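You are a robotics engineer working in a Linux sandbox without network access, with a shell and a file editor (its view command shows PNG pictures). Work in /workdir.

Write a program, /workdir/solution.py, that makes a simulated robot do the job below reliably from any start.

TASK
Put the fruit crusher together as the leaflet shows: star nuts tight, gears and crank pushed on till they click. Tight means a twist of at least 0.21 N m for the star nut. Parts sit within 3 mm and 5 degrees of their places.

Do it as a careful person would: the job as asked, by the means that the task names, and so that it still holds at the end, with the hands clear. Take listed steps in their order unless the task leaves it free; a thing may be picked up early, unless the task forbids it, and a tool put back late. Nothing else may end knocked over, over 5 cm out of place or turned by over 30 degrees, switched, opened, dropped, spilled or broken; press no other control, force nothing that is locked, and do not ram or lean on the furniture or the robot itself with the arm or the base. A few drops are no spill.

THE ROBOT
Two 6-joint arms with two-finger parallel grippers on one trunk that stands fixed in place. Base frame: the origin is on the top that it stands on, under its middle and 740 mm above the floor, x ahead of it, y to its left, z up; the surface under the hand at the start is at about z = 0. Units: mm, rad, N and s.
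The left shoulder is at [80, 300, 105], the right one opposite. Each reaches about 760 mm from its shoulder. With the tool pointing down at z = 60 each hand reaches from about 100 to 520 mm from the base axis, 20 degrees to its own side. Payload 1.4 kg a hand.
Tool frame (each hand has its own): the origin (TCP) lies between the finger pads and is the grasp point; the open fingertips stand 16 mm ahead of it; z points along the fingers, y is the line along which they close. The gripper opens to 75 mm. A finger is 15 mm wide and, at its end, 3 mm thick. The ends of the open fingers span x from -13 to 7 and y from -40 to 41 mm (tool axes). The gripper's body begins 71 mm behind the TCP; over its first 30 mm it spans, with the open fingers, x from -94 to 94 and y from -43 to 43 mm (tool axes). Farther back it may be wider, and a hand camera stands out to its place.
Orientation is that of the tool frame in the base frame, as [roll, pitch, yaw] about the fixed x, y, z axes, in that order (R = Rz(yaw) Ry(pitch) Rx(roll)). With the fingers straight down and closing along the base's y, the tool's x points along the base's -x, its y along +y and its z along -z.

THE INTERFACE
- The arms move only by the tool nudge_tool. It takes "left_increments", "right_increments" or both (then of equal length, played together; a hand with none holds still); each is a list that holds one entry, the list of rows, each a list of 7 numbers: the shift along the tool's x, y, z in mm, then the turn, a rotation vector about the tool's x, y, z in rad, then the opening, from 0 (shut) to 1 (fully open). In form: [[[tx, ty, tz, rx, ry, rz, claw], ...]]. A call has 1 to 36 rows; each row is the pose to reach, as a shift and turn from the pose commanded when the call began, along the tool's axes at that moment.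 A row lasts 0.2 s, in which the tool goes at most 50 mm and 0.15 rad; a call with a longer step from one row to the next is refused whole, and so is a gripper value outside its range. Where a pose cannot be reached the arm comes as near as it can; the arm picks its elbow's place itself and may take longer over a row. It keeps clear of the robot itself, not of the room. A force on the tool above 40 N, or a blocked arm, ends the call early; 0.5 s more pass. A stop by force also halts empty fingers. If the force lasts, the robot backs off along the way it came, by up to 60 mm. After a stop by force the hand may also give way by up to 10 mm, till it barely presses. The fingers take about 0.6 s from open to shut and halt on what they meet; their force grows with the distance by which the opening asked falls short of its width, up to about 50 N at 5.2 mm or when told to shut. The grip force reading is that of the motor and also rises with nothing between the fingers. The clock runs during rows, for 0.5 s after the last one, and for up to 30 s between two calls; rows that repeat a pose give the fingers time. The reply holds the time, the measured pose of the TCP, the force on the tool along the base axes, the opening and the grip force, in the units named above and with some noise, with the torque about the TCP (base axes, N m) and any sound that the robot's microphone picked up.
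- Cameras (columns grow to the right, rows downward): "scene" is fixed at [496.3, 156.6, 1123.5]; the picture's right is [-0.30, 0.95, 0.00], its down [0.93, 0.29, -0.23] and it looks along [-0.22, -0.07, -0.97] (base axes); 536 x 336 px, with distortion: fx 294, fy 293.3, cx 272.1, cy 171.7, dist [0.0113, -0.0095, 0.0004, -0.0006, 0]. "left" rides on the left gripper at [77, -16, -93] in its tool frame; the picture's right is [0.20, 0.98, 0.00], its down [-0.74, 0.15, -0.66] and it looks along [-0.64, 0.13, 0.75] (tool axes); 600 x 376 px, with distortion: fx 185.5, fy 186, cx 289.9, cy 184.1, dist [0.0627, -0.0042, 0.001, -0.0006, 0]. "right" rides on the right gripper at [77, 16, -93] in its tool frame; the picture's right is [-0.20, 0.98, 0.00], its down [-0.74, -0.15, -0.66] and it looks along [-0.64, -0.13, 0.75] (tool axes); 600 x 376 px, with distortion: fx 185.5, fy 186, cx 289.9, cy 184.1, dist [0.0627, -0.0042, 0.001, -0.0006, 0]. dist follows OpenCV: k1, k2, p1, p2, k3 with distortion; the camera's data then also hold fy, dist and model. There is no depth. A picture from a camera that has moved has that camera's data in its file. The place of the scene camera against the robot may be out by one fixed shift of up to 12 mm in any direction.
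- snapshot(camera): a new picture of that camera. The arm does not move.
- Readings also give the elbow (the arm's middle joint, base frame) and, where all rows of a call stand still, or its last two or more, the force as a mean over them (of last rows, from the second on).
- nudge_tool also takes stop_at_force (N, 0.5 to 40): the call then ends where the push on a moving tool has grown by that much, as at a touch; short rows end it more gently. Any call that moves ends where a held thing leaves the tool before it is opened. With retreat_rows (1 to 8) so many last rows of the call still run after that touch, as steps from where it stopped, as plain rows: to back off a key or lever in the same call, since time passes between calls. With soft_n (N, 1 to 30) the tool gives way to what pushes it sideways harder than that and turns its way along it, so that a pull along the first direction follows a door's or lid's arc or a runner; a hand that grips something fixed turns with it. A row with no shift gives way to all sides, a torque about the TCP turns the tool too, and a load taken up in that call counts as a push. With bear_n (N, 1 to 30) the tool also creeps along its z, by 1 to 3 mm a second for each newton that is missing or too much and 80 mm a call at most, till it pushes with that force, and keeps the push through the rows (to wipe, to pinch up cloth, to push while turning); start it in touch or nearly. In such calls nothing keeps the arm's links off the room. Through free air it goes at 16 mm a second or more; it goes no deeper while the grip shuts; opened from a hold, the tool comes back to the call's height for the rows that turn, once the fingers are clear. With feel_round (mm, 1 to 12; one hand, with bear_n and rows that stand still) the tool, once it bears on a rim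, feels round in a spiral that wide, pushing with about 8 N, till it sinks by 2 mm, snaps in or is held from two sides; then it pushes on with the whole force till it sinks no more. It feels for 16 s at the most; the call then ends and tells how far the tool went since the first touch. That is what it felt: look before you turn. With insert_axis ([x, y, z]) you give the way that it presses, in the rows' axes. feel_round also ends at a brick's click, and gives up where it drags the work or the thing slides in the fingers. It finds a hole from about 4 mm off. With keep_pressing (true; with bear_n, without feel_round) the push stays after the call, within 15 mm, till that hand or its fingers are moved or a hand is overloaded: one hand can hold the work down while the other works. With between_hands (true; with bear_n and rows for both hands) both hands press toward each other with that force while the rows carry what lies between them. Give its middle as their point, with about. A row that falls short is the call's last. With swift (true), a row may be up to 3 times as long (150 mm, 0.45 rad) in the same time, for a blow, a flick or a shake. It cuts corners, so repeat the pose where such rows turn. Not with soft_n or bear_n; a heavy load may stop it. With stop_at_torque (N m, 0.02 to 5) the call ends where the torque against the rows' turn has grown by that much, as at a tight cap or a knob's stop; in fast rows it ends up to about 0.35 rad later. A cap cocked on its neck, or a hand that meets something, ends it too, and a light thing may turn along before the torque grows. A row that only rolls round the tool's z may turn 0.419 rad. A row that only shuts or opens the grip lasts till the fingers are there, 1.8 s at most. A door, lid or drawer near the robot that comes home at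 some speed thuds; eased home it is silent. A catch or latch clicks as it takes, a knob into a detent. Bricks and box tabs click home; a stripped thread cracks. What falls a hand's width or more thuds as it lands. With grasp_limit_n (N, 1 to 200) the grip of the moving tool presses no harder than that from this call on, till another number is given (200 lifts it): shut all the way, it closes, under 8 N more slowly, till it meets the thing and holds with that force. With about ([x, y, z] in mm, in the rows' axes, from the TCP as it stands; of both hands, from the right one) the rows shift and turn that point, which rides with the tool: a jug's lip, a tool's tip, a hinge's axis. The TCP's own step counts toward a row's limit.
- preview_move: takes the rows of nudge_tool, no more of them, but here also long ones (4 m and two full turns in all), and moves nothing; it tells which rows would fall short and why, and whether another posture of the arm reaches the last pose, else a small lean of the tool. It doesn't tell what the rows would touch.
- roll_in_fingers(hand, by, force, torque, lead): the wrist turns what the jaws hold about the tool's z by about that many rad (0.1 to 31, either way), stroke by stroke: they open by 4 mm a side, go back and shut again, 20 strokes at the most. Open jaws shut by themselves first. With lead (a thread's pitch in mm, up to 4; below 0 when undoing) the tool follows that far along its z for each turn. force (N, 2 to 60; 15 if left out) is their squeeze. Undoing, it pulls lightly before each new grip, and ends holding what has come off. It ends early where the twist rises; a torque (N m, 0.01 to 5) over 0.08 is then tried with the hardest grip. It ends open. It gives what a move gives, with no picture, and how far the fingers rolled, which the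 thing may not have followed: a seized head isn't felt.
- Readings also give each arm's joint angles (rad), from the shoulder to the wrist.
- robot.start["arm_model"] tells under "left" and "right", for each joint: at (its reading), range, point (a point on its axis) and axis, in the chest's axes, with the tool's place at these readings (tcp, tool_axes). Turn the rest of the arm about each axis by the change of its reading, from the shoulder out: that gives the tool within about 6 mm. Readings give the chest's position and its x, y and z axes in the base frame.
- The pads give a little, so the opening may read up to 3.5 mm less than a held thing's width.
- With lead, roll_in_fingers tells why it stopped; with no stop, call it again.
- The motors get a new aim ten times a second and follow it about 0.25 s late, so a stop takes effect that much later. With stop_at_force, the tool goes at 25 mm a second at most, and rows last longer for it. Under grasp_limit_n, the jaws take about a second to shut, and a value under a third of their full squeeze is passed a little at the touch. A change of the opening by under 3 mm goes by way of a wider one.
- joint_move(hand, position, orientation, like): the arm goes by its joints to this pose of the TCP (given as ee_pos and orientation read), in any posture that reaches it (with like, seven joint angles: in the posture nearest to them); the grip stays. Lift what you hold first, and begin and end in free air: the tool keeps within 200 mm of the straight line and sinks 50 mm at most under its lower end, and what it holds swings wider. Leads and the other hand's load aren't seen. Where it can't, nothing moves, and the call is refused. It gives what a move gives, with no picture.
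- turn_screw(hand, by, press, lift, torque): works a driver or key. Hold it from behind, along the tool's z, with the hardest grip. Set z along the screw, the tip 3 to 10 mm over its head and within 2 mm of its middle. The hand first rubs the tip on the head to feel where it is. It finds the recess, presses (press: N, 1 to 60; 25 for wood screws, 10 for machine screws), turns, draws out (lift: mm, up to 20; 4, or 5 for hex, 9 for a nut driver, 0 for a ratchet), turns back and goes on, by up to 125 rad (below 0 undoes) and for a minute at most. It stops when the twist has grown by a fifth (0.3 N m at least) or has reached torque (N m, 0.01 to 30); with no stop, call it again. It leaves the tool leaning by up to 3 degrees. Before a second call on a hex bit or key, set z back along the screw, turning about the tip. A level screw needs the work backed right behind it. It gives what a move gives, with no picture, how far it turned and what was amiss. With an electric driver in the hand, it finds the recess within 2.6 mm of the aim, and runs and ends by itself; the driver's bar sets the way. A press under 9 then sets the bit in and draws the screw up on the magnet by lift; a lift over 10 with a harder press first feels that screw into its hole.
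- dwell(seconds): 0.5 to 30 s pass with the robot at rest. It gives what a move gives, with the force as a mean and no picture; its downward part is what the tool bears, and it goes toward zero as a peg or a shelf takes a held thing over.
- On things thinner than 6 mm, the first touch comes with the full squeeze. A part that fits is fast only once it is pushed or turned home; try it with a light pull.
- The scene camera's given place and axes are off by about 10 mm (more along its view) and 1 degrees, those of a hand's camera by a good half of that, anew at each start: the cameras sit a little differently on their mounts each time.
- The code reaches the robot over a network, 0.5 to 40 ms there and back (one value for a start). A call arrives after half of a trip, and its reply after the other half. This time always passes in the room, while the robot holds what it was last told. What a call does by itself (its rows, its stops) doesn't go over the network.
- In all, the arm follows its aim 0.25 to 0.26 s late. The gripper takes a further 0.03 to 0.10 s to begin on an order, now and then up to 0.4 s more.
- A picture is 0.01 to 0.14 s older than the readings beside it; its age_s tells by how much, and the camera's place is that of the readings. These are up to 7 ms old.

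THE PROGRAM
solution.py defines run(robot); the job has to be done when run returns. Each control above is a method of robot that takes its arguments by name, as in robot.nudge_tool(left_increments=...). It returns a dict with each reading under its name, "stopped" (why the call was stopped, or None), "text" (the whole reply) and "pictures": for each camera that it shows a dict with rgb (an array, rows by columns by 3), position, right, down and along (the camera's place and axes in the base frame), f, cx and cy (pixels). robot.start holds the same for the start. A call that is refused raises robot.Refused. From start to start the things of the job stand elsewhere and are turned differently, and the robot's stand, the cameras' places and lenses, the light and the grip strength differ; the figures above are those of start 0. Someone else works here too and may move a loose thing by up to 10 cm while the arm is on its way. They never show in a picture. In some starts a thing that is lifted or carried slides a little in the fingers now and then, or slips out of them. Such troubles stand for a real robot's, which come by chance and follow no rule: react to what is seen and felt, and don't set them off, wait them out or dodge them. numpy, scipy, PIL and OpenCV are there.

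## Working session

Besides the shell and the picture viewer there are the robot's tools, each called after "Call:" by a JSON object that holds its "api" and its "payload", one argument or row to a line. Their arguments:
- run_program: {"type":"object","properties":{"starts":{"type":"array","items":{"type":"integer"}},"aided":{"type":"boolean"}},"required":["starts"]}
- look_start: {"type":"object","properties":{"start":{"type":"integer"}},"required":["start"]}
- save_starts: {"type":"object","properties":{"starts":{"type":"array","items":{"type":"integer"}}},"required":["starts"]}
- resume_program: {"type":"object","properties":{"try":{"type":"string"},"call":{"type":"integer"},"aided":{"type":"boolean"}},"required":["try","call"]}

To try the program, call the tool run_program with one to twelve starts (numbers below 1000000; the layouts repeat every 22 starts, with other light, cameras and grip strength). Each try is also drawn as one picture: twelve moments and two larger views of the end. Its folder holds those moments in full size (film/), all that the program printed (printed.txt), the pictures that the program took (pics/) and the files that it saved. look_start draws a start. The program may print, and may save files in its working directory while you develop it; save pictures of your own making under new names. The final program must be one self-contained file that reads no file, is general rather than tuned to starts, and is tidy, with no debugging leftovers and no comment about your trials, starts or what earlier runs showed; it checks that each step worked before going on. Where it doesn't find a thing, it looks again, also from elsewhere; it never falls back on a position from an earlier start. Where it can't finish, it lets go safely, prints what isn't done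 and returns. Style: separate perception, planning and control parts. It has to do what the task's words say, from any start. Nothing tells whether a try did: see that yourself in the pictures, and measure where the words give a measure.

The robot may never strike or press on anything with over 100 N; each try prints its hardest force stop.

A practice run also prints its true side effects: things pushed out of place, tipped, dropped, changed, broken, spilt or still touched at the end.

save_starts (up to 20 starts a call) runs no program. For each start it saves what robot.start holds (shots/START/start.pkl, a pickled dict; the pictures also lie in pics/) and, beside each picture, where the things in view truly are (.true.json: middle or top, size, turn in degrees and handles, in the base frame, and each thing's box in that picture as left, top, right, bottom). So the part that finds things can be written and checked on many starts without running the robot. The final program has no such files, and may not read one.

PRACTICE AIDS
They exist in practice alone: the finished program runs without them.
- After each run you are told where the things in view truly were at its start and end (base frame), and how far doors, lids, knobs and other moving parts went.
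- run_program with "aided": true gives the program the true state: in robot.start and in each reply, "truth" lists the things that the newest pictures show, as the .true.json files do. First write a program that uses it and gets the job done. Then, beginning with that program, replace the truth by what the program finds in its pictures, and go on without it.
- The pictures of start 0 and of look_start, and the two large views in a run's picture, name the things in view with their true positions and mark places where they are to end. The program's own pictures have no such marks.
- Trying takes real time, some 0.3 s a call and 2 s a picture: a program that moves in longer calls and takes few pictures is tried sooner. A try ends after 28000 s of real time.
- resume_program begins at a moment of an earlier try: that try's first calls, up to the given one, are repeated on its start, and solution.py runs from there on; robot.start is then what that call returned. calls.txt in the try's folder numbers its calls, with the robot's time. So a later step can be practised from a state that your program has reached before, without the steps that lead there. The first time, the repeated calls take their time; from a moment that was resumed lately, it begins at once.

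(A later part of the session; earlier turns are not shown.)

Call:
{"api": "run_program", "payload": {
  "starts": [0,2,3,5,6,9,11,12,14,15,17,18],
  "aided": true
}}

```text
start 0: the program ran to its end; ended at 225 s after 72 calls; force stops 0; side effects: none; picture: runs/020_start0/film.png
truly, at the start (base frame, mm): pulp dish middle [250.0, -140.0, 30.0], turned 90.0 degrees; bearing middle [347.0, -113.0, 29.0], turned -69.0 degrees; bearing middle [429.0, -25.0, 29.0], turned 135.0 degrees; bearing middle [450.0, -72.0, 29.0], turned -53.0 degrees; bearing middle [434.0, 63.0, 29.0], turned 134.0 degrees; long-shafted roller middle [214.0, 209.0, 32.0], turned 0.0 degrees; short-shafted roller middle [299.0, 199.0, 32.0], turned 0.0 degrees; hopper middle [249.0, -334.0, 46.0], turned -36.0 degrees; white gear middle [502.0, 171.0, 19.0], turned -136.0 degrees; black gear middle [336.0, 445.0, 22.0], turned -80.0 degrees; crank middle [459.0, 420.0, 38.0], turned -35.0 degrees; star nut middle [211.0, 461.0, 12.0], turned 122.0 degrees; star nut middle [437.0, 123.0, 24.0], turned 35.0 degrees; crusher board middle [330.0, 20.0, 13.0], turned 90.0 degrees; crusher frame middle [290.0, 10.0, 70.0], turned 90.0 degrees; pink straining cloth middle [399.0, 729.0, 13.0], its own corners [[316.0, 848.0, 1.0], [301.0, 629.0, 2.0], [470.0, 603.0, 2.0], [475.0, 837.0, 1.0]], 37% lying open
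truly, at the end (base frame, mm): pulp dish middle [250.0, -140.0, 30.0], turned 90.0 degrees; bearing middle [347.0, -113.0, 29.0], turned -69.0 degrees; bearing middle [429.0, -25.0, 29.0], turned 135.0 degrees; bearing middle [450.0, -72.0, 29.0], turned -53.0 degrees; bearing middle [434.0, 63.0, 29.0], turned 134.0 degrees; long-shafted roller middle [214.0, 209.0, 32.0], turned 0.0 degrees; short-shafted roller middle [299.0, 199.0, 32.0], turned 0.0 degrees; hopper middle [249.0, -334.0, 46.0], turned -36.0 degrees; white gear middle [502.0, 171.0, 19.0], turned -136.0 degrees; black gear middle [294.0, 383.0, 22.0], turned -81.0 degrees; crank middle [459.0, 420.0, 38.0], turned -35.0 degrees; star nut middle [211.0, 461.0, 12.0], turned 122.0 degrees; star nut middle [437.0, 123.0, 24.0], turned 35.0 degrees; crusher frame middle [290.0, 10.0, 70.0], turned 90.0 degrees; crusher board middle [330.0, 20.0, 13.0], turned 90.0 degrees; fruit crusher leaflet middle [-181.0, 20.0, 233.0], turned 92.0 degrees
survey 225s pics 32 cpu 90 unknown []
clock 225 cpu 89 {'calls': 72, 'pics': 32}

start 2: the program ran to its end; ended at 141 s after 49 calls; force stops 0; side effects: none; picture: runs/020_start2/film.png
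truly, at the start (base frame, mm): pulp dish middle [250.0, -40.0, 30.0], turned 90.0 degrees; bearing middle [525.0, 55.0, 9.0], turned -83.0 degrees; bearing middle [468.0, -293.0, 29.0], turned 92.0 degrees; bearing middle [469.0, -133.0, 29.0], turned 162.0 degrees; bearing middle [149.0, 2.0, 17.0], turned 162.0 degrees; long-shafted roller middle [214.0, 309.0, 32.0], turned 0.0 degrees; short-shafted roller middle [299.0, 300.0, 32.0], turned 0.0 degrees; hopper middle [264.0, -275.0, 46.0], turned -121.0 degrees; white gear middle [375.0, -48.0, 22.0], turned 53.0 degrees; black gear middle [501.0, 210.0, 20.0], turned -117.0 degrees; crank middle [467.0, 448.0, 43.0], turned 152.0 degrees; star nut middle [357.0, 468.0, 24.0], turned 48.0 degrees; star nut middle [132.0, 511.0, 12.0], turned 166.0 degrees; crusher board middle [330.0, 120.0, 13.0], turned 90.0 degrees; crusher frame middle [290.0, 110.0, 70.0], turned 90.0 degrees
truly, at the end (base frame, mm): pulp dish middle [250.0, -40.0, 30.0], turned 90.0 degrees; bearing middle [525.0, 55.0, 9.0], turned -83.0 degrees; bearing middle [468.0, -293.0, 29.0], turned 92.0 degrees; bearing middle [469.0, -133.0, 29.0], turned 162.0 degrees; bearing middle [149.0, 2.0, 17.0], turned 162.0 degrees; long-shafted roller middle [214.0, 309.0, 32.0], turned 0.0 degrees; short-shafted roller middle [299.0, 300.0, 32.0], turned 0.0 degrees; hopper middle [264.0, -275.0, 46.0], turned -121.0 degrees; white gear middle [375.0, -48.0, 22.0], turned 53.0 degrees; black gear middle [501.0, 210.0, 20.0], turned -117.0 degrees; crank middle [467.0, 448.0, 43.0], turned 152.0 degrees; star nut middle [357.0, 468.0, 24.0], turned 48.0 degrees; star nut middle [132.0, 511.0, 12.0], turned 166.0 degrees; pink straining cloth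 middle [399.0, 829.0, 13.0], its own corners [[316.0, 948.0, 1.0], [301.0, 729.0, 2.0], [470.0, 703.0, 2.0], [475.0, 937.0, 1.0]], 37% lying open
survey 141s pics 22 cpu 71 unknown []
clock 141 cpu 70 {'calls': 49, 'pics': 22}

start 3: the program ran to its end; ended at 146 s after 48 calls; force stops 0; side effects: none; picture: runs/020_start3/film.png
truly, at the start (base frame, mm): pulp dish middle [250.0, -90.0, 30.0], turned 90.0 degrees; bearing middle [478.0, -103.0, 29.0], turned -9.0 degrees; bearing middle [481.0, -314.0, 29.0], turned -135.0 degrees; bearing middle [147.0, -28.0, 9.0], turned -105.0 degrees; bearing middle [471.0, 183.0, 29.0], turned 90.0 degrees; long-shafted roller middle [214.0, 259.0, 32.0], turned 0.0 degrees; short-shafted roller middle [299.0, 250.0, 32.0], turned 0.0 degrees; hopper middle [304.0, -298.0, 46.0], turned 174.0 degrees; white gear middle [460.0, 84.0, 22.0], turned -61.0 degrees; black gear middle [399.0, 320.0, 22.0], turned 33.0 degrees; crank middle [407.0, 172.0, 38.0], turned -18.0 degrees; star nut middle [371.0, 451.0, 24.0], turned -32.0 degrees; star nut middle [216.0, 576.0, 12.0], turned 108.0 degrees; crusher board middle [330.0, 70.0, 13.0], turned 90.0 degrees; crusher frame middle [290.0, 60.0, 70.0], turned 90.0 degrees
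truly, at the end (base frame, mm): pulp dish middle [250.0, -90.0, 30.0], turned 90.0 degrees; bearing middle [478.0, -103.0, 29.0], turned -9.0 degrees; bearing middle [481.0, -314.0, 29.0], turned -135.0 degrees; bearing middle [147.0, -28.0, 9.0], turned -105.0 degrees; bearing middle [471.0, 183.0, 29.0], turned 90.0 degrees; long-shafted roller middle [214.0, 259.0, 32.0], turned 0.0 degrees; short-shafted roller middle [299.0, 250.0, 32.0], turned 0.0 degrees; hopper middle [304.0, -298.0, 46.0], turned 174.0 degrees; white gear middle [460.0, 84.0, 22.0], turned -61.0 degrees; black gear middle [399.0, 320.0, 22.0], turned 33.0 degrees; crank middle [407.0, 172.0, 38.0], turned -18.0 degrees; star nut middle [371.0, 451.0, 24.0], turned -32.0 degrees; star nut middle [216.0, 576.0, 12.0], turned 108.0 degrees; pink straining cloth middle [399.0, 779.0, 13.0], its own corners [[316.0, 898.0, 1.0], [301.0, 679.0, 2.0], [470.0, 653.0, 2.0], [475.0, 887.0, 1.0]], 37% lying open
survey 146s pics 21 cpu 78 unknown []
clock 146 cpu 77 {'calls': 48, 'pics': 21}

start 5: the program ran to its end; ended at 143 s after 47 calls; force stops 0; side effects: none; picture: runs/020_start5/film.png
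truly, at the start (base frame, mm): pulp dish middle [250.0, -140.0, 30.0], turned 90.0 degrees; bearing middle [458.0, -20.0, 29.0], turned -25.0 degrees; bearing middle [491.0, -373.0, 29.0], turned -24.0 degrees; bearing middle [483.0, -163.0, 29.0], turned -105.0 degrees; bearing middle [410.0, -163.0, 29.0], turned -175.0 degrees; long-shafted roller middle [214.0, 209.0, 32.0], turned 0.0 degrees; short-shafted roller middle [299.0, 199.0, 32.0], turned 0.0 degrees; hopper middle [301.0, -384.0, 46.0], turned -11.0 degrees; white gear middle [502.0, 149.0, 20.0], turned -66.0 degrees; black gear middle [515.0, 317.0, 16.0], turned 102.0 degrees; crank middle [364.0, 204.0, 38.0], turned 73.0 degrees; star nut middle [474.0, 259.0, 24.0], turned 80.0 degrees; star nut middle [228.0, 422.0, 24.0], turned 73.0 degrees; crusher board middle [330.0, 20.0, 13.0], turned 90.0 degrees; crusher frame middle [290.0, 10.0, 70.0], turned 90.0 degrees; pink straining cloth middle [399.0, 729.0, 13.0], its own corners [[316.0, 848.0, 1.0], [301.0, 629.0, 2.0], [470.0, 603.0, 2.0], [475.0, 837.0, 1.0]], 37% lying open
truly, at the end (base frame, mm): pulp dish middle [250.0, -140.0, 30.0], turned 90.0 degrees; bearing middle [458.0, -20.0, 29.0], turned -25.0 degrees; bearing middle [491.0, -373.0, 29.0], turned -24.0 degrees; bearing middle [483.0, -163.0, 29.0], turned -105.0 degrees; bearing middle [410.0, -163.0, 29.0], turned -175.0 degrees; long-shafted roller middle [214.0, 209.0, 32.0], turned 0.0 degrees; short-shafted roller middle [299.0, 199.0, 32.0], turned 0.0 degrees; hopper middle [301.0, -384.0, 46.0], turned -11.0 degrees; white gear middle [502.0, 149.0, 20.0], turned -66.0 degrees; black gear middle [515.0, 317.0, 16.0], turned 102.0 degrees; crank middle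 [364.0, 204.0, 38.0], turned 73.0 degrees; star nut middle [474.0, 259.0, 24.0], turned 80.0 degrees; star nut middle [228.0, 422.0, 24.0], turned 73.0 degrees; pink straining cloth middle [399.0, 729.0, 13.0], its own corners [[316.0, 848.0, 1.0], [301.0, 629.0, 2.0], [470.0, 603.0, 2.0], [475.0, 837.0, 1.0]], 37% lying open; crusher frame middle [290.0, 10.0, 70.0], turned 90.0 degrees; crusher board middle [330.0, 20.0, 13.0], turned 90.0 degrees
survey 143s pics 20 cpu 69 unknown []
clock 143 cpu 68 {'calls': 47, 'pics': 20}

start 6: the program ran to its end; ended at 85 s after 42 calls; force stops 0; side effects: none; picture: runs/020_start6/film.png
truly, at the start (base frame, mm): pulp dish middle [250.0, -40.0, 30.0], turned 90.0 degrees; bearing middle [460.0, -165.0, 29.0], turned -142.0 degrees; bearing middle [349.0, 4.0, 29.0], turned 62.0 degrees; bearing middle [524.0, -46.0, 9.0], turned 134.0 degrees; bearing middle [468.0, -243.0, 29.0], turned 32.0 degrees; long-shafted roller middle [214.0, 309.0, 32.0], turned 0.0 degrees; short-shafted roller middle [299.0, 300.0, 32.0], turned 0.0 degrees; hopper middle [309.0, -216.0, 46.0], turned 2.0 degrees; white gear middle [376.0, 310.0, 22.0], turned 115.0 degrees; crank middle [446.0, 304.0, 38.0], turned -83.0 degrees; star nut middle [466.0, 522.0, 24.0], turned -78.0 degrees; star nut middle [353.0, 572.0, 15.0], turned 21.0 degrees; crusher board middle [330.0, 120.0, 13.0], turned 90.0 degrees; crusher frame middle [290.0, 110.0, 70.0], turned 90.0 degrees
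truly, at the end (base frame, mm): pulp dish middle [250.0, -40.0, 30.0], turned 90.0 degrees; bearing middle [460.0, -165.0, 29.0], turned -142.0 degrees; bearing middle [349.0, 4.0, 29.0], turned 62.0 degrees; bearing middle [524.0, -46.0, 9.0], turned 134.0 degrees; bearing middle [468.0, -243.0, 29.0], turned 32.0 degrees; long-shafted roller middle [214.0, 309.0, 32.0], turned 0.0 degrees; short-shafted roller middle [299.0, 300.0, 32.0], turned 0.0 degrees; hopper middle [309.0, -216.0, 46.0], turned 2.0 degrees; white gear middle [376.0, 310.0, 22.0], turned 115.0 degrees; black gear middle [143.0, 432.0, 16.0], turned -36.0 degrees; crank middle [446.0, 304.0, 38.0], turned -83.0 degrees; star nut middle [466.0, 522.0, 24.0], turned -78.0 degrees; star nut middle [353.0, 572.0, 15.0], turned 21.0 degrees; crusher frame middle [290.0, 110.0, 70.0], turned 90.0 degrees; crusher board middle [330.0, 120.0, 13.0], turned 90.0 degrees
survey 85s pics 18 cpu 56 unknown []
clock 85 cpu 55 {'calls': 42, 'pics': 18}

start 9: the program ran to its end; ended at 85 s after 40 calls; force stops 0; side effects: none; picture: runs/020_start9/film.png
truly, at the start (base frame, mm): pulp dish middle [250.0, -90.0, 30.0], turned 90.0 degrees; bearing middle [374.0, -104.0, 29.0], turned 164.0 degrees; bearing middle [461.0, 123.0, 29.0], turned 17.0 degrees; bearing middle [513.0, 100.0, 17.0], turned -23.0 degrees; bearing middle [461.0, -36.0, 29.0], turned -10.0 degrees; long-shafted roller middle [214.0, 259.0, 32.0], turned 0.0 degrees; short-shafted roller middle [299.0, 250.0, 32.0], turned 0.0 degrees; hopper middle [409.0, -343.0, 46.0], turned 53.0 degrees; white gear middle [488.0, 332.0, 22.0], turned -49.0 degrees; black gear middle [515.0, 215.0, 16.0],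 turned 91.0 degrees; crank middle [383.0, 204.0, 38.0], turned 140.0 degrees; star nut middle [300.0, 365.0, 24.0], turned 106.0 degrees; star nut middle [223.0, 463.0, 24.0], turned -178.0 degrees; crusher board middle [330.0, 70.0, 13.0], turned 90.0 degrees; crusher frame middle [290.0, 60.0, 70.0], turned 90.0 degrees
truly, at the end (base frame, mm): pulp dish middle [250.0, -90.0, 30.0], turned 90.0 degrees; bearing middle [374.0, -104.0, 29.0], turned 164.0 degrees; bearing middle [461.0, 123.0, 29.0], turned 17.0 degrees; bearing middle [513.0, 100.0, 17.0], turned -23.0 degrees; bearing middle [461.0, -36.0, 29.0], turned -10.0 degrees; long-shafted roller middle [214.0, 259.0, 32.0], turned 0.0 degrees; short-shafted roller middle [299.0, 250.0, 32.0], turned 0.0 degrees; hopper middle [409.0, -343.0, 46.0], turned 53.0 degrees; white gear middle [488.0, 332.0, 22.0], turned -49.0 degrees; black gear middle [515.0, 215.0, 16.0], turned 91.0 degrees; crank middle [383.0, 204.0, 38.0], turned 140.0 degrees; star nut middle [300.0, 365.0, 24.0], turned 106.0 degrees; star nut middle [223.0, 463.0, 24.0], turned -178.0 degrees; crusher frame middle [290.0, 60.0, 70.0], turned 90.0 degrees; crusher board middle [330.0, 70.0, 13.0], turned 90.0 degrees
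survey 86s pics 18 cpu 53 unknown []
clock 86 cpu 52 {'calls': 40, 'pics': 18}

start 11: the program ran to its end; ended at 173 s after 62 calls; force stops 0; side effects: none; picture: runs/020_start11/film.png
truly, at the start (base frame, mm): pulp dish middle [250.0, -40.0, 30.0], turned 90.0 degrees; bearing middle [413.0, -198.0, 29.0], turned 90.0 degrees; bearing middle [528.0, 32.0, 13.0], turned 86.0 degrees; bearing middle [346.0, -25.0, 29.0], turned -139.0 degrees; bearing middle [463.0, -251.0, 29.0], turned 32.0 degrees; long-shafted roller middle [214.0, 309.0, 32.0], turned 0.0 degrees; short-shafted roller middle [299.0, 300.0, 32.0], turned 0.0 degrees; hopper middle [294.0, -256.0, 46.0], turned -179.0 degrees; white gear middle [501.0, 232.0, 20.0], turned 155.0 degrees; black gear middle [138.0, 462.0, 10.0], turned 69.0 degrees; crank middle [419.0, 392.0, 38.0], turned -178.0 degrees; star nut middle [512.0, 355.0, 12.0], turned 157.0 degrees; star nut middle [200.0, 549.0, 24.0], turned -157.0 degrees; crusher board middle [330.0, 120.0, 13.0], turned 90.0 degrees; crusher frame middle [290.0, 110.0, 70.0], turned 90.0 degrees
truly, at the end (base frame, mm): pulp dish middle [250.0, -40.0, 30.0], turned 90.0 degrees; bearing middle [413.0, -198.0, 29.0], turned 90.0 degrees; bearing middle [528.0, 32.0, 13.0], turned 86.0 degrees; bearing middle [346.0, -25.0, 29.0], turned -139.0 degrees; bearing middle [463.0, -251.0, 29.0], turned 32.0 degrees; long-shafted roller middle [214.0, 309.0, 32.0], turned 0.0 degrees; short-shafted roller middle [299.0, 300.0, 32.0], turned 0.0 degrees; hopper middle [294.0, -256.0, 46.0], turned -179.0 degrees; white gear middle [501.0, 232.0, 20.0], turned 155.0 degrees; black gear middle [138.0, 462.0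, 10.0], turned 69.0 degrees; crank middle [419.0, 392.0, 38.0], turned -178.0 degrees; star nut middle [512.0, 355.0, 12.0], turned 157.0 degrees; star nut middle [200.0, 549.0, 24.0], turned -157.0 degrees; crusher frame middle [290.0, 110.0, 70.0], turned 90.0 degrees; crusher board middle [330.0, 120.0, 13.0], turned 90.0 degrees
survey 173s pics 28 cpu 79 unknown []
clock 173 cpu 78 {'calls': 62, 'pics': 28}

start 12: the program ran to its end; ended at 143 s after 49 calls; force stops 0; side effects: none; picture: runs/020_start12/film.png
truly, at the start (base frame, mm): pulp dish middle [250.0, -140.0, 30.0], turned 90.0 degrees; bearing middle [485.0, -236.0, 29.0], turned -3.0 degrees; bearing middle [494.0, -93.0, 29.0], turned -154.0 degrees; bearing middle [484.0, -308.0, 29.0], turned 105.0 degrees; bearing middle [135.0, 35.0, 17.0], turned 61.0 degrees; long-shafted roller middle [214.0, 209.0, 32.0], turned 0.0 degrees; short-shafted roller middle [299.0, 200.0, 32.0], turned 0.0 degrees; hopper middle [258.0, -324.0, 46.0], turned 103.0 degrees; white gear middle [461.0, 14.0, 22.0], turned -137.0 degrees; black gear middle [472.0, 281.0, 22.0], turned 71.0 degrees; crank middle [450.0, 139.0, 38.0], turned -53.0 degrees; star nut middle [229.0, 430.0, 24.0], turned -179.0 degrees; star nut middle [132.0, 170.0, 12.0], turned -108.0 degrees; crusher board middle [330.0, 20.0, 13.0], turned 90.0 degrees; crusher frame middle [290.0, 10.0, 70.0], turned 90.0 degrees; pink straining cloth middle [399.0, 729.0, 13.0], its own corners [[316.0, 848.0, 1.0], [301.0, 629.0, 2.0], [470.0, 603.0, 2.0], [475.0, 837.0, 1.0]], 37% lying open
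truly, at the end (base frame, mm): pulp dish middle [250.0, -140.0, 30.0], turned 90.0 degrees; bearing middle [485.0, -236.0, 29.0], turned -3.0 degrees; bearing middle [494.0, -93.0, 29.0], turned -154.0 degrees; bearing middle [484.0, -308.0, 29.0], turned 105.0 degrees; bearing middle [135.0, 35.0, 17.0], turned 61.0 degrees; long-shafted roller middle [214.0, 209.0, 32.0], turned 0.0 degrees; short-shafted roller middle [299.0, 200.0, 32.0], turned 0.0 degrees; hopper middle [258.0, -324.0, 46.0], turned 103.0 degrees; white gear middle [461.0, 14.0, 22.0], turned -137.0 degrees; black gear middle [472.0, 281.0, 22.0], turned 71.0 degrees; crank middle [450.0, 139.0, 38.0], turned -53.0 degrees; star nut middle [229.0, 430.0, 24.0], turned -179.0 degrees; star nut middle [132.0, 170.0, 12.0], turned -108.0 degrees; crusher frame middle [290.0, 10.0, 70.0], turned 90.0 degrees; crusher board middle [330.0, 20.0, 13.0], turned 90.0 degrees; fruit crusher leaflet middle [-184.0, 22.0, 233.0], turned 92.0 degrees
survey 143s pics 20 cpu 71 unknown []
clock 143 cpu 70 {'calls': 49, 'pics': 20}

start 14: the program ran to its end; ended at 115 s after 42 calls; force stops 0; side effects: none; picture: runs/020_start14/film.png
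truly, at the start (base frame, mm): pulp dish middle [250.0, -40.0, 30.0], turned 90.0 degrees; bearing middle [511.0, -18.0, 17.0], turned 92.0 degrees; bearing middle [382.0, -27.0, 29.0], turned 52.0 degrees; bearing middle [142.0, 7.0, 9.0], turned -130.0 degrees; bearing middle [488.0, -277.0, 29.0], turned -54.0 degrees; long-shafted roller middle [214.0, 309.0, 32.0], turned 0.0 degrees; short-shafted roller middle [299.0, 300.0, 32.0], turned 0.0 degrees; hopper middle [348.0, -281.0, 46.0], turned -172.0 degrees; white gear middle [369.0, 435.0, 22.0], turned 1.0 degrees; black gear middle [484.0, 157.0, 22.0], turned -24.0 degrees; crank middle [121.0, 478.0, 11.0], turned -112.0 degrees; star nut middle [360.0, 315.0, 24.0], turned -129.0 degrees; star nut middle [438.0, 392.0, 24.0], turned -104.0 degrees; crusher board middle [330.0, 120.0, 13.0], turned 90.0 degrees; crusher frame middle [290.0, 110.0, 70.0], turned 90.0 degrees
truly, at the end (base frame, mm): pulp dish middle [250.0, -40.0, 30.0], turned 90.0 degrees; bearing middle [511.0, -18.0, 17.0], turned 92.0 degrees; bearing middle [382.0, -27.0, 29.0], turned 52.0 degrees; bearing middle [142.0, 7.0, 9.0], turned -130.0 degrees; bearing middle [488.0, -277.0, 29.0], turned -54.0 degrees; long-shafted roller middle [214.0, 309.0, 32.0], turned 0.0 degrees; short-shafted roller middle [299.0, 300.0, 32.0], turned 0.0 degrees; hopper middle [348.0, -281.0, 46.0], turned -172.0 degrees; white gear middle [369.0, 435.0, 22.0], turned 1.0 degrees; black gear middle [484.0, 157.0, 22.0], turned -24.0 degrees; crank middle [121.0, 478.0, 11.0], turned -112.0 degrees; star nut middle [360.0, 315.0, 24.0], turned -129.0 degrees; star nut middle [438.0, 392.0, 24.0], turned -104.0 degrees; crusher frame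 middle [290.0, 110.0, 70.0], turned 90.0 degrees; crusher board middle [330.0, 120.0, 13.0], turned 90.0 degrees
survey 115s pics 19 cpu 56 unknown []
clock 115 cpu 55 {'calls': 42, 'pics': 19}

start 15: the program ran to its end; ended at 121 s after 43 calls; force stops 0; side effects: none; picture: runs/020_start15/film.png
truly, at the start (base frame, mm): pulp dish middle [317.0, -144.0, 30.0], turned -79.0 degrees; bearing middle [519.0, -72.0, 17.0], turned 56.0 degrees; bearing middle [483.0, -284.0, 29.0], turned -18.0 degrees; bearing middle [514.0, -204.0, 17.0], turned -70.0 degrees; bearing middle [455.0, 45.0, 29.0], turned -121.0 degrees; long-shafted roller middle [214.0, 209.0, 32.0], turned 0.0 degrees; short-shafted roller middle [299.0, 199.0, 32.0], turned 0.0 degrees; hopper middle [296.0, -352.0, 46.0], turned 22.0 degrees; white gear middle [386.0, 162.0, 22.0], turned 135.0 degrees; black gear middle [486.0, 223.0, 22.0], turned -154.0 degrees; crank middle [206.0, 472.0, 17.0], turned 14.0 degrees; star nut middle [333.0, 415.0, 24.0], turned 38.0 degrees; star nut middle [471.0, 334.0, 24.0], turned -179.0 degrees; crusher board middle [330.0, 20.0, 13.0], turned 90.0 degrees; crusher frame middle [290.0, 10.0, 70.0], turned 90.0 degrees; pink straining cloth middle [399.0, 729.0, 13.0], its own corners [[316.0, 848.0, 1.0], [301.0, 629.0, 2.0], [470.0, 603.0, 2.0], [475.0, 837.0, 1.0]], 37% lying open
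truly, at the end (base frame, mm): pulp dish middle [317.0, -144.0, 30.0], turned -79.0 degrees; bearing middle [519.0, -72.0, 17.0], turned 56.0 degrees; bearing middle [483.0, -284.0, 29.0], turned -18.0 degrees; bearing middle [514.0, -204.0, 17.0], turned -70.0 degrees; bearing middle [455.0, 45.0, 29.0], turned -121.0 degrees; long-shafted roller middle [214.0, 209.0, 32.0], turned 0.0 degrees; short-shafted roller middle [299.0, 199.0, 32.0], turned 0.0 degrees; hopper middle [296.0, -352.0, 46.0], turned 22.0 degrees; white gear middle [386.0, 162.0, 22.0], turned 135.0 degrees; black gear middle [486.0, 223.0, 22.0], turned -154.0 degrees; crank middle [206.0, 472.0, 17.0], turned 14.0 degrees; star nut middle [333.0, 415.0, 24.0], turned 38.0 degrees; star nut middle [471.0, 334.0, 24.0], turned -179.0 degrees; pink straining cloth middle [399.0, 729.0, 13.0], its own corners [[316.0, 848.0, 1.0], [301.0, 629.0, 2.0], [470.0, 603.0, 2.0], [475.0, 837.0, 1.0]], 37% lying open
survey 121s pics 19 cpu 74 unknown []
clock 121 cpu 73 {'calls': 43, 'pics': 19}

start 17: the program ran to its end; ended at 81 s after 41 calls; force stops 0; side effects: none; picture: runs/020_start17/film.png
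truly, at the start (base frame, mm): pulp dish middle [329.0, -133.0, 30.0], turned 85.0 degrees; bearing middle [472.0, -82.0, 29.0], turned -170.0 degrees; bearing middle [202.0, -171.0, 29.0], turned -121.0 degrees; bearing middle [480.0, -292.0, 29.0], turned 64.0 degrees; bearing middle [525.0, -232.0, 9.0], turned -169.0 degrees; long-shafted roller middle [214.0, 209.0, 32.0], turned 0.0 degrees; short-shafted roller middle [299.0, 200.0, 32.0], turned 0.0 degrees; hopper middle [271.0, -350.0, 46.0], turned 132.0 degrees; white gear middle [511.0, 125.0, 17.0], turned 9.0 degrees; black gear middle [447.0, 100.0, 22.0], turned -107.0 degrees; crank middle [434.0, 189.0, 38.0], turned 168.0 degrees; star nut middle [386.0, 270.0, 24.0], turned 159.0 degrees; crusher board middle [330.0, 20.0, 13.0], turned 90.0 degrees; crusher frame middle [290.0, 10.0, 70.0], turned 90.0 degrees; pink straining cloth middle [399.0, 729.0, 13.0], its own corners [[316.0, 848.0, 1.0], [301.0, 629.0, 2.0], [470.0, 603.0, 2.0], [475.0, 837.0, 1.0]], 37% lying open
truly, at the end (base frame, mm): pulp dish middle [329.0, -133.0, 30.0], turned 85.0 degrees; bearing middle [472.0, -82.0, 29.0], turned -170.0 degrees; bearing middle [202.0, -171.0, 29.0], turned -121.0 degrees; bearing middle [480.0, -292.0, 29.0], turned 64.0 degrees; bearing middle [525.0, -232.0, 9.0], turned -169.0 degrees; long-shafted roller middle [214.0, 209.0, 32.0], turned 0.0 degrees; short-shafted roller middle [299.0, 200.0, 32.0], turned 0.0 degrees; hopper middle [271.0, -350.0, 46.0], turned 132.0 degrees; white gear middle [511.0, 125.0, 17.0], turned 9.0 degrees; black gear middle [447.0, 100.0, 22.0], turned -107.0 degrees; crank middle [434.0, 189.0, 38.0], turned 168.0 degrees; star nut middle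 [206.0, 413.0, 24.0], turned 19.0 degrees; star nut middle [386.0, 270.0, 24.0], turned 159.0 degrees; crusher frame middle [290.0, 10.0, 70.0], turned 90.0 degrees; crusher board middle [330.0, 20.0, 13.0], turned 90.0 degrees; pink straining cloth middle [399.0, 729.0, 13.0], its own corners [[316.0, 848.0, 1.0], [301.0, 629.0, 2.0], [470.0, 603.0, 2.0], [475.0, 837.0, 1.0]], 37% lying open
survey 82s pics 18 cpu 61 unknown []
clock 82 cpu 60 {'calls': 41, 'pics': 18}

start 18: the program ran to its end; ended at 276 s after 88 calls; force stops 0; side effects: none; picture: runs/020_start18/film.png
truly, at the start (base frame, mm): pulp dish middle [250.0, -40.0, 30.0], turned 90.0 degrees; bearing middle [520.0, -111.0, 17.0], turned 96.0 degrees; bearing middle [513.0, -57.0, 17.0], turned -102.0 degrees; bearing middle [479.0, -138.0, 29.0], turned 36.0 degrees; bearing middle [418.0, -151.0, 29.0], turned -137.0 degrees; long-shafted roller middle [214.0, 309.0, 32.0], turned 0.0 degrees; short-shafted roller middle [299.0, 300.0, 32.0], turned 0.0 degrees; hopper middle [262.0, -238.0, 46.0], turned -45.0 degrees; white gear middle [445.0, 196.0, 22.0], turned -168.0 degrees; black gear middle [462.0, 51.0, 22.0], turned -23.0 degrees; crank middle [479.0, 357.0, 38.0], turned 110.0 degrees; star nut middle [507.0, 514.0, 14.0], turned 24.0 degrees; star nut middle [98.0, 441.0, 12.0], turned 49.0 degrees; crusher board middle [330.0, 120.0, 13.0], turned 90.0 degrees; crusher frame middle [290.0, 110.0, 70.0], turned 90.0 degrees
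truly, at the end (base frame, mm): pulp dish middle [250.0, -40.0, 30.0], turned 90.0 degrees; bearing middle [520.0, -111.0, 17.0], turned 96.0 degrees; bearing middle [513.0, -57.0, 17.0], turned -102.0 degrees; bearing middle [479.0, -138.0, 29.0], turned 36.0 degrees; bearing middle [418.0, -151.0, 29.0], turned -137.0 degrees; long-shafted roller middle [214.0, 309.0, 32.0], turned 0.0 degrees; short-shafted roller middle [299.0, 300.0, 32.0], turned 0.0 degrees; hopper middle [262.0, -238.0, 46.0], turned -45.0 degrees; white gear middle [445.0, 196.0, 22.0], turned -168.0 degrees; black gear middle [462.0, 51.0, 22.0], turned -23.0 degrees; crank middle [479.0, 357.0, 38.0], turned 110.0 degrees; star nut middle [507.0, 514.0, 14.0], turned 24.0 degrees; star nut middle [98.0, 441.0, 12.0], turned 49.0 degrees; crusher frame middle [290.0, 110.0, 70.0], turned 90.0 degrees; crusher board middle [330.0, 120.0, 13.0], turned 90.0 degrees; fruit crusher leaflet middle [-192.0, 120.0, 233.0], turned 91.0 degrees
survey 276s pics 38 cpu 100 unknown ['white gear']
clock 276 cpu 99 {'calls': 88, 'pics': 38}
```

```bash
cd /workdir/runs; grep -H "SURVEY ODD\|SETBACK\|SURVEY.*False" 020_start*/log.txt | cut -c1-220; echo; grep "SURVEY" 020_start0/log.txt | cut -c1-150; grep "view\|adopt" 020_start0/log.txt | tail -32| cut -c1-200; grep "view\|adopt" 020_start18/log.txt | tail -22| cut -c1-200
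```

```text
020_start0/log.txt: 225.0 SURVEY ODD white roller True [216.2 172.4  31.3] [ 0.  1. -0.] (array([  0.4, -37.1,  -0.7]), 180, 90)
020_start15/log.txt: 121.2 SURVEY ODD crank True [204.3 468.3  13.7] [-0.1 -1.   0. ] (array([-0.6,  2.7, -3.3]), 179, 88)
020_start17/log.txt:  81.5 SURVEY ODD bearing True [ 522.1 -235.     8.6] [-1.  0.  0.] (array([ 1.1,  0.9, -0.4]), 178, 90)
020_start18/log.txt: 275.8 SURVEY ODD star nut True [507.4 513.1  13.3] [-0.   0.9  0.4] (array([-0.2,  1.2, -0.7]), 64, 69)
020_start18/log.txt: 275.8 SURVEY ODD white gear False [ 0.  0. 10.] [0. 0. 1.] (array([-445.6, -193.9,  -12. ]), 3, 0)
020_start2/log.txt: 141.2 SURVEY ODD bearing True [515.4  52.5   8.3] [-1.  0. -0.] (array([ 1. ,  0.4, -0.7]), 94, 90)
020_start5/log.txt: 143.3 SURVEY ODD white roller True [222.1 171.5  32.3] [0.2 1.  0. ] (array([ -1.6, -38.2,   0.3]), 177, 90)
020_start5/log.txt: 143.3 SURVEY ODD black roller True [307.5 180.4  31.4] [-0.  1.  0.] (array([ -1.3, -19.3,  -0.6]), 179, 90)
020_start6/log.txt:  84.8 SURVEY ODD bearing True [518.9 -51.2   8.4] [-1. -0.  0.] (array([-0.7, -1.5, -0.6]), 105, 90)
020_start6/log.txt:  84.8 SURVEY ODD star nut True [351.6 569.3  15.3] [-0.1  1.  -0.1] (array([2.9, 1. , 0.3]), 154, 94)

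 225.0 SURVEY board True [332.6  22.1   6. ] [-0.  0.  1.] [ 0.8  1.7 -7. ]
 225.0 SURVEY frame True [291.8  10.5  70.5] [0. 0. 1.] [0.  0.  0.5]
 225.0 SURVEY pulp dish True [ 251.4 -140.5   29.8] [0. 0. 1.] (array([-0.4, -1. , -0.2]), 0, 0)
 225.0 SURVEY bearing True [ 348.3 -113.    28.8] [0. 0. 1.] (array([-0.6, -0.5, -0.2]), 1, 0)
 225.0 SURVEY bearing True [451.9 -72.1  29. ] [0. 0. 1.] (array([ 0. , -0.6,  0. ]), 1, 0)
 225.0 SURVEY bearing True [430.9 -25.   29. ] [0. 0. 1.] (array([ 0.1, -0.5, -0. ]), 1, 0)
 225.0 SURVEY bearing True [436.3  63.8  29.4] [-0. -0.  1.] (array([0.5, 0.3, 0.4]), 1, 0)
 225.0 SURVEY ODD white roller True [216.2 172.4  31.3] [ 0.  1. -0.] (array([  0.4, -37.1,  -0.7]), 180, 90)
 225.0 SURVEY black roller True [301.5 201.7  31.1] [-0.  1. -0.] (array([ 0.6,  2.3, -0.9]), 0, 90)
 225.0 SURVEY hopper True [ 249.  -334.2   46.1] [ 0. -0.  1.] (array([-1.8, -0.7,  0.1]), 1, 0)
 225.0 SURVEY star nut True [213.2 464.4  11.5] [ 0. -0.  1.] (array([ 0.3,  2.9, -0.5]), 4, 3)
 225.0 SURVEY star nut True [439.8 123.9  23.2] [-0. -0.  1.] (array([ 1. ,  0.4, -0.8]), 3, 0)
 225.0 SURVEY white gear True [506.3 171.6  20.3] [-0.5 -0.1  0.9] (array([2.4, 0.1, 1.3]), 8, 31)
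 225.0 SURVEY black gear True [297.  386.1  22.2] [0. 0. 1.] (array([1.2, 2.6, 0.2]), 2, 0)
 225.0 SURVEY crank True [463.6 422.5  37.4] [-0.3 -0.   1. ] (array([ 2.7,  2. , -0.6]), 2, 14)
  65.8 view [389.5 416.8 240.9] [-0.  -0.4 -0.9] cpu9  []
  70.0 view [234.2 253.4 217. ] [ 0.2 -0.7 -0.7] cpu10  []
  76.0 view [  86.1 -232.9  236.2] [ 0.7 -0.3 -0.6] cpu11  []
  80.3 view [ 384.8 -122.3  276.4] [ 0.7 -0.1 -0.7] cpu12  []
  83.4 view [ 190.2 -195.1  246.3] [ 0.8 -0.2 -0.6] cpu13  []
  83.4 adopt black roller [302.3 201.4  31. ] [-0.  1. -0.] 0.55 5 (array([  9., 189.,  20.]), 0.0, 90)
  83.4 adopt pulp dish [ 252.3 -140.6   29.3] [0. 0. 1.] 0.53 5 (array([ -40., -150.,   18.]), 90.0, 0)
  83.4 adopt white roller [216.5 172.6  31.4] [-0.  1. -0.] 0.31 4 (array([-76., 199.,  20.]), 0.0, 90)
  83.4 adopt hopper [ 250.2 -334.7   45.8] [ 0. -0.  1.] 0.38 3 (array([ -41., -344.,   34.]), -36.0, 0)
  83.4 adopt star nut [213.7 464.5  11.8] [ 0. -0.  1.] 0.34 2 (array([-79., 451.,   0.]), 122.0, 3)
  83.4 adopt bearing [ 347.7 -113.4   28.8] [-0.  0.  1.] 0.72 6 (array([  57., -123.,   17.]), -69.0, 0)
  83.4 adopt bearing [451.3 -72.1  29.1] [0. 0. 1.] 0.44 5 (array([160., -82.,  17.]), -53.0, 0)
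  83.4 adopt bearing [430.8 -25.5  29.1] [-0.  0.  1.] 0.64 4 (array([139., -35.,  17.]), 135.0, 0)
  83.4 adopt bearing [436.4  63.4  29.5] [-0. -0.  1.] 0.71 6 (array([144.,  53.,  17.]), 134.0, 0)
  83.4 adopt white gear [506.4 171.6  20.5] [-0.5 -0.1  0.9] 1.36 6 (array([212., 161.,   7.]), -136.0, 31)
 120.7 view [241.6 442.3 201.6] [ 0.9 -0.2 -0.5] cpu57 ['star nut', 'black gear', 'crank'] [('crank', [462.0, 422.0, 43.0], np.float64(0.13)), ('star nut', [440.0, 124.0, 23.0], np.float64(0.11)), ('b
 120.7 adopt crank [463.5 422.8  37.3] [-0.3 -0.   1. ] 0.27 2 (array([169., 410.,  26.]), -35.0, 14)
 132.3 view [305.8 525.4 180.8] [ 0.1 -0.6 -0.8] cpu65 ['star nut', 'black gear'] [('star nut', [440.0, 124.0, 23.0], np.float64(0.17)), ('black gear', [340.0, 448.0, 23.0], np.float64(0.11)), ('black
 144.1 view [ 380.4 -357.3  210. ] [ 0.  -0.3 -1. ] cpu67 ['star nut', 'black gear'] [('star nut', [440.0, 124.0, 23.0], np.float64(0.17))]
 148.9 view [ 430.1 -270.5  200.6] [ 0.1 -0.5 -0.8] cpu69 ['star nut', 'black gear'] [('star nut', [440.0, 124.0, 23.0], np.float64(0.17))]
 156.0 view [397.1 -33.7 172.3] [ 0.7  0.5 -0.4] cpu71 ['star nut', 'black gear'] [('star nut', [440.0, 124.0, 23.0], np.float64(0.17))]
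 161.5 view [ 56.7  79.6 220.1] [ 0.7  0.1 -0.7] cpu73 ['star nut', 'black gear'] [('star nut', [440.0, 124.0, 23.0], np.float64(0.19))]
 172.4 view [ 306.3 -268.6  214.6] [ 0.2  0.4 -0.9] cpu77 ['star nut', 'black gear'] [('star nut', [440.0, 124.0, 23.0], np.float64(0.19))]
 180.6 view [ 204.  -338.   186.4] [-0.  -0.7 -0.7] cpu78 ['star nut', 'black gear'] [('star nut', [440.0, 124.0, 23.0], np.float64(0.19))]
 189.1 view [157.9 424.  191.4] [ 0.5 -0.1 -0.8] cpu81 ['star nut', 'black gear'] [('star nut', [440.0, 124.0, 23.0], np.float64(0.19))]
 196.1 view [386.8 253.1 239.2] [-0.2 -0.3 -0.9] cpu82 ['star nut', 'black gear'] [('star nut', [440.0, 124.0, 23.0], np.float64(0.19))]
 196.1 adopt star nut [440.1 123.5  23.3] [-0. -0.  1.] 0.26 7 (array([147., 113.,  12.]), 35.0, 0)
 206.4 view [146.5 -39.8 186.3] [ 0.4 -0.7 -0.6] cpu86 ['black gear'] []
 215.9 view [533.3 359.  204.5] [-0.4  0.6 -0.7] cpu87 ['black gear'] []
 221.0 view [332.4 303.1 212.1] [ 0.4  0.5 -0.8] cpu88 ['black gear'] [('black gear', [297.0, 386.0, 22.0], np.float64(0.09))]
 225.0 view [155.7 200.9 223.6] [ 0.3 -0.1 -0.9] cpu89 ['black gear'] [('black gear', [297.0, 386.0, 22.0], np.float64(0.25))]
 225.0 adopt black gear [296.9 386.   22.3] [0. 0. 1.] 0.48 8 (array([  4., 373.,  10.]), -81.0, 0)
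 129.3 view [474.8 225.9 193.7] [-0.2  0.8 -0.6] cpu59 ['bearing', 'star nut', 'white gear', 'crank'] [('crank', [483.0, 351.0, 39.0], np.float64(0.22)), ('crank', [486.0, 351.0, 32.0], np.float64(0.1
 129.3 adopt crank [482.9 351.4  39.7] [-0.2 -0.   1. ] 0.34 4 (array([189., 247.,  26.]), 110.0, 14)
 146.1 view [ 204.2 -418.8  175.3] [ 0.7  0.4 -0.6] cpu68 ['bearing', 'star nut', 'white gear'] []
 154.9 view [ 70.2 402.  227. ] [ 0.4  0.1 -0.9] cpu69 ['bearing', 'star nut', 'white gear'] []
 154.9 adopt star nut [ 96.6 440.3  11. ] [-0. -0. -1.] 0.27 2 (array([-192.,  331.,    0.]), 49.0, 180)
 169.4 view [448.8 121.6 164.8] [ 0.6  0.7 -0.5] cpu75 ['bearing', 'white gear'] []
 174.8 view [387.1 532.6 239.3] [-0.1  0.4 -0.9] cpu76 ['bearing', 'white gear'] []
 180.1 view [506.1 247.7 227.1] [ 0.5 -0.1 -0.9] cpu77 ['bearing', 'white gear'] []
 192.0 view [532.7 -22.7 177.2] [-0.  -0.8 -0.5] cpu79 ['bearing', 'white gear'] []
 192.0 adopt bearing [ 521.3 -113.8   16.8] [-0. -0.  1.] 1.09 5 (array([ 230., -221.,    5.]), 96.0, 0)
 203.1 view [ 118.5 -127.7  197.2] [ 0.4 -0.9 -0.3] cpu84 ['white gear'] []
 208.4 view [ 171.5 -262.6  188.1] [ 0.6 -0.8 -0.3] cpu86 ['white gear'] []
 220.2 view [174.4 271.4 226.8] [ 0.4 -0.6 -0.7] cpu90 ['white gear'] []
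 225.0 view [258.1 496.8 214.4] [ 0.4 -0.1 -0.9] cpu91 ['white gear'] []
 234.9 view [ 438.  -365.5  223.4] [ 0.4  0.6 -0.7] cpu92 ['white gear'] []
 238.1 view [ 347.3 -451.4  198. ] [ 0.2  0.5 -0.8] cpu93 ['white gear'] []
 245.8 view [  56.9 -104.4  208.5] [ 0.6  0.5 -0.6] cpu94 ['white gear'] []
 251.6 view [314.5 -60.8 238.3] [ 0.4 -0.4 -0.9] cpu96 ['white gear'] []
 255.6 view [ 318.7 -227.2  217.3] [ 0.8 -0.  -0.6] cpu97 ['white gear'] []
 263.5 view [225.1 424.6 202.1] [-0.5  0.4 -0.8] cpu98 ['white gear'] []
 267.2 view [466.6 384.8 218.3] [-0.2  0.7 -0.7] cpu99 ['white gear'] []
 275.8 view [149.6 -12.9 198.3] [ 0.4 -0.7 -0.6] cpu100 ['white gear'] []
```

```bash
cd /workdir/dev; export OMP_NUM_THREADS=1 OPENBLAS_NUM_THREADS=1; cat s7.py; python s7.py "18:white gear" && echo ok
```

```text
from al import *
ims=[]
for a in sys.argv[1:]:
    n,name,*k=a.split(':');J,F,truth=album(n if '_' in n else f'019_start{n}');t=[t for t in truth if name in t['name']][int(k[0]) if k else 0];r=t['kind'].shape.radius
    q=[view_quality(p.pose[None],t['mid'],J.world.bodies())[0] for p in F.album]
    for i in np.argsort(q)[::-1][:3]:
        p=F.album[i];c=p.project(apply(inverse(p.pose),t['mid']));half=max(2*r*185/norm(p.pose[:3,3]-t['mid']),35)*(.8 if r>60 else 1);sc=100/half
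        M=np.array([[sc,0,100-sc*c[0]],[0,sc,100-sc*c[1]]]);im=cv2.warpAffine(p.image,M,(200,200),flags=cv2.INTER_CUBIC)
        m=np.stack([p.likeness(im,x) for x in ('white','grey','black')],-1)*255
        im=np.vstack([gam(im.clip(0,255)[:,:,::-1]),m.astype(np.uint8)[::2,::2].repeat(2,1)]);cv2.putText(im,f'{n} p{p.number} q{q[i]:.2f}',(3,14),0,.45,(0,255,255));ims.append(im)
montage(ims,6)
ok
```

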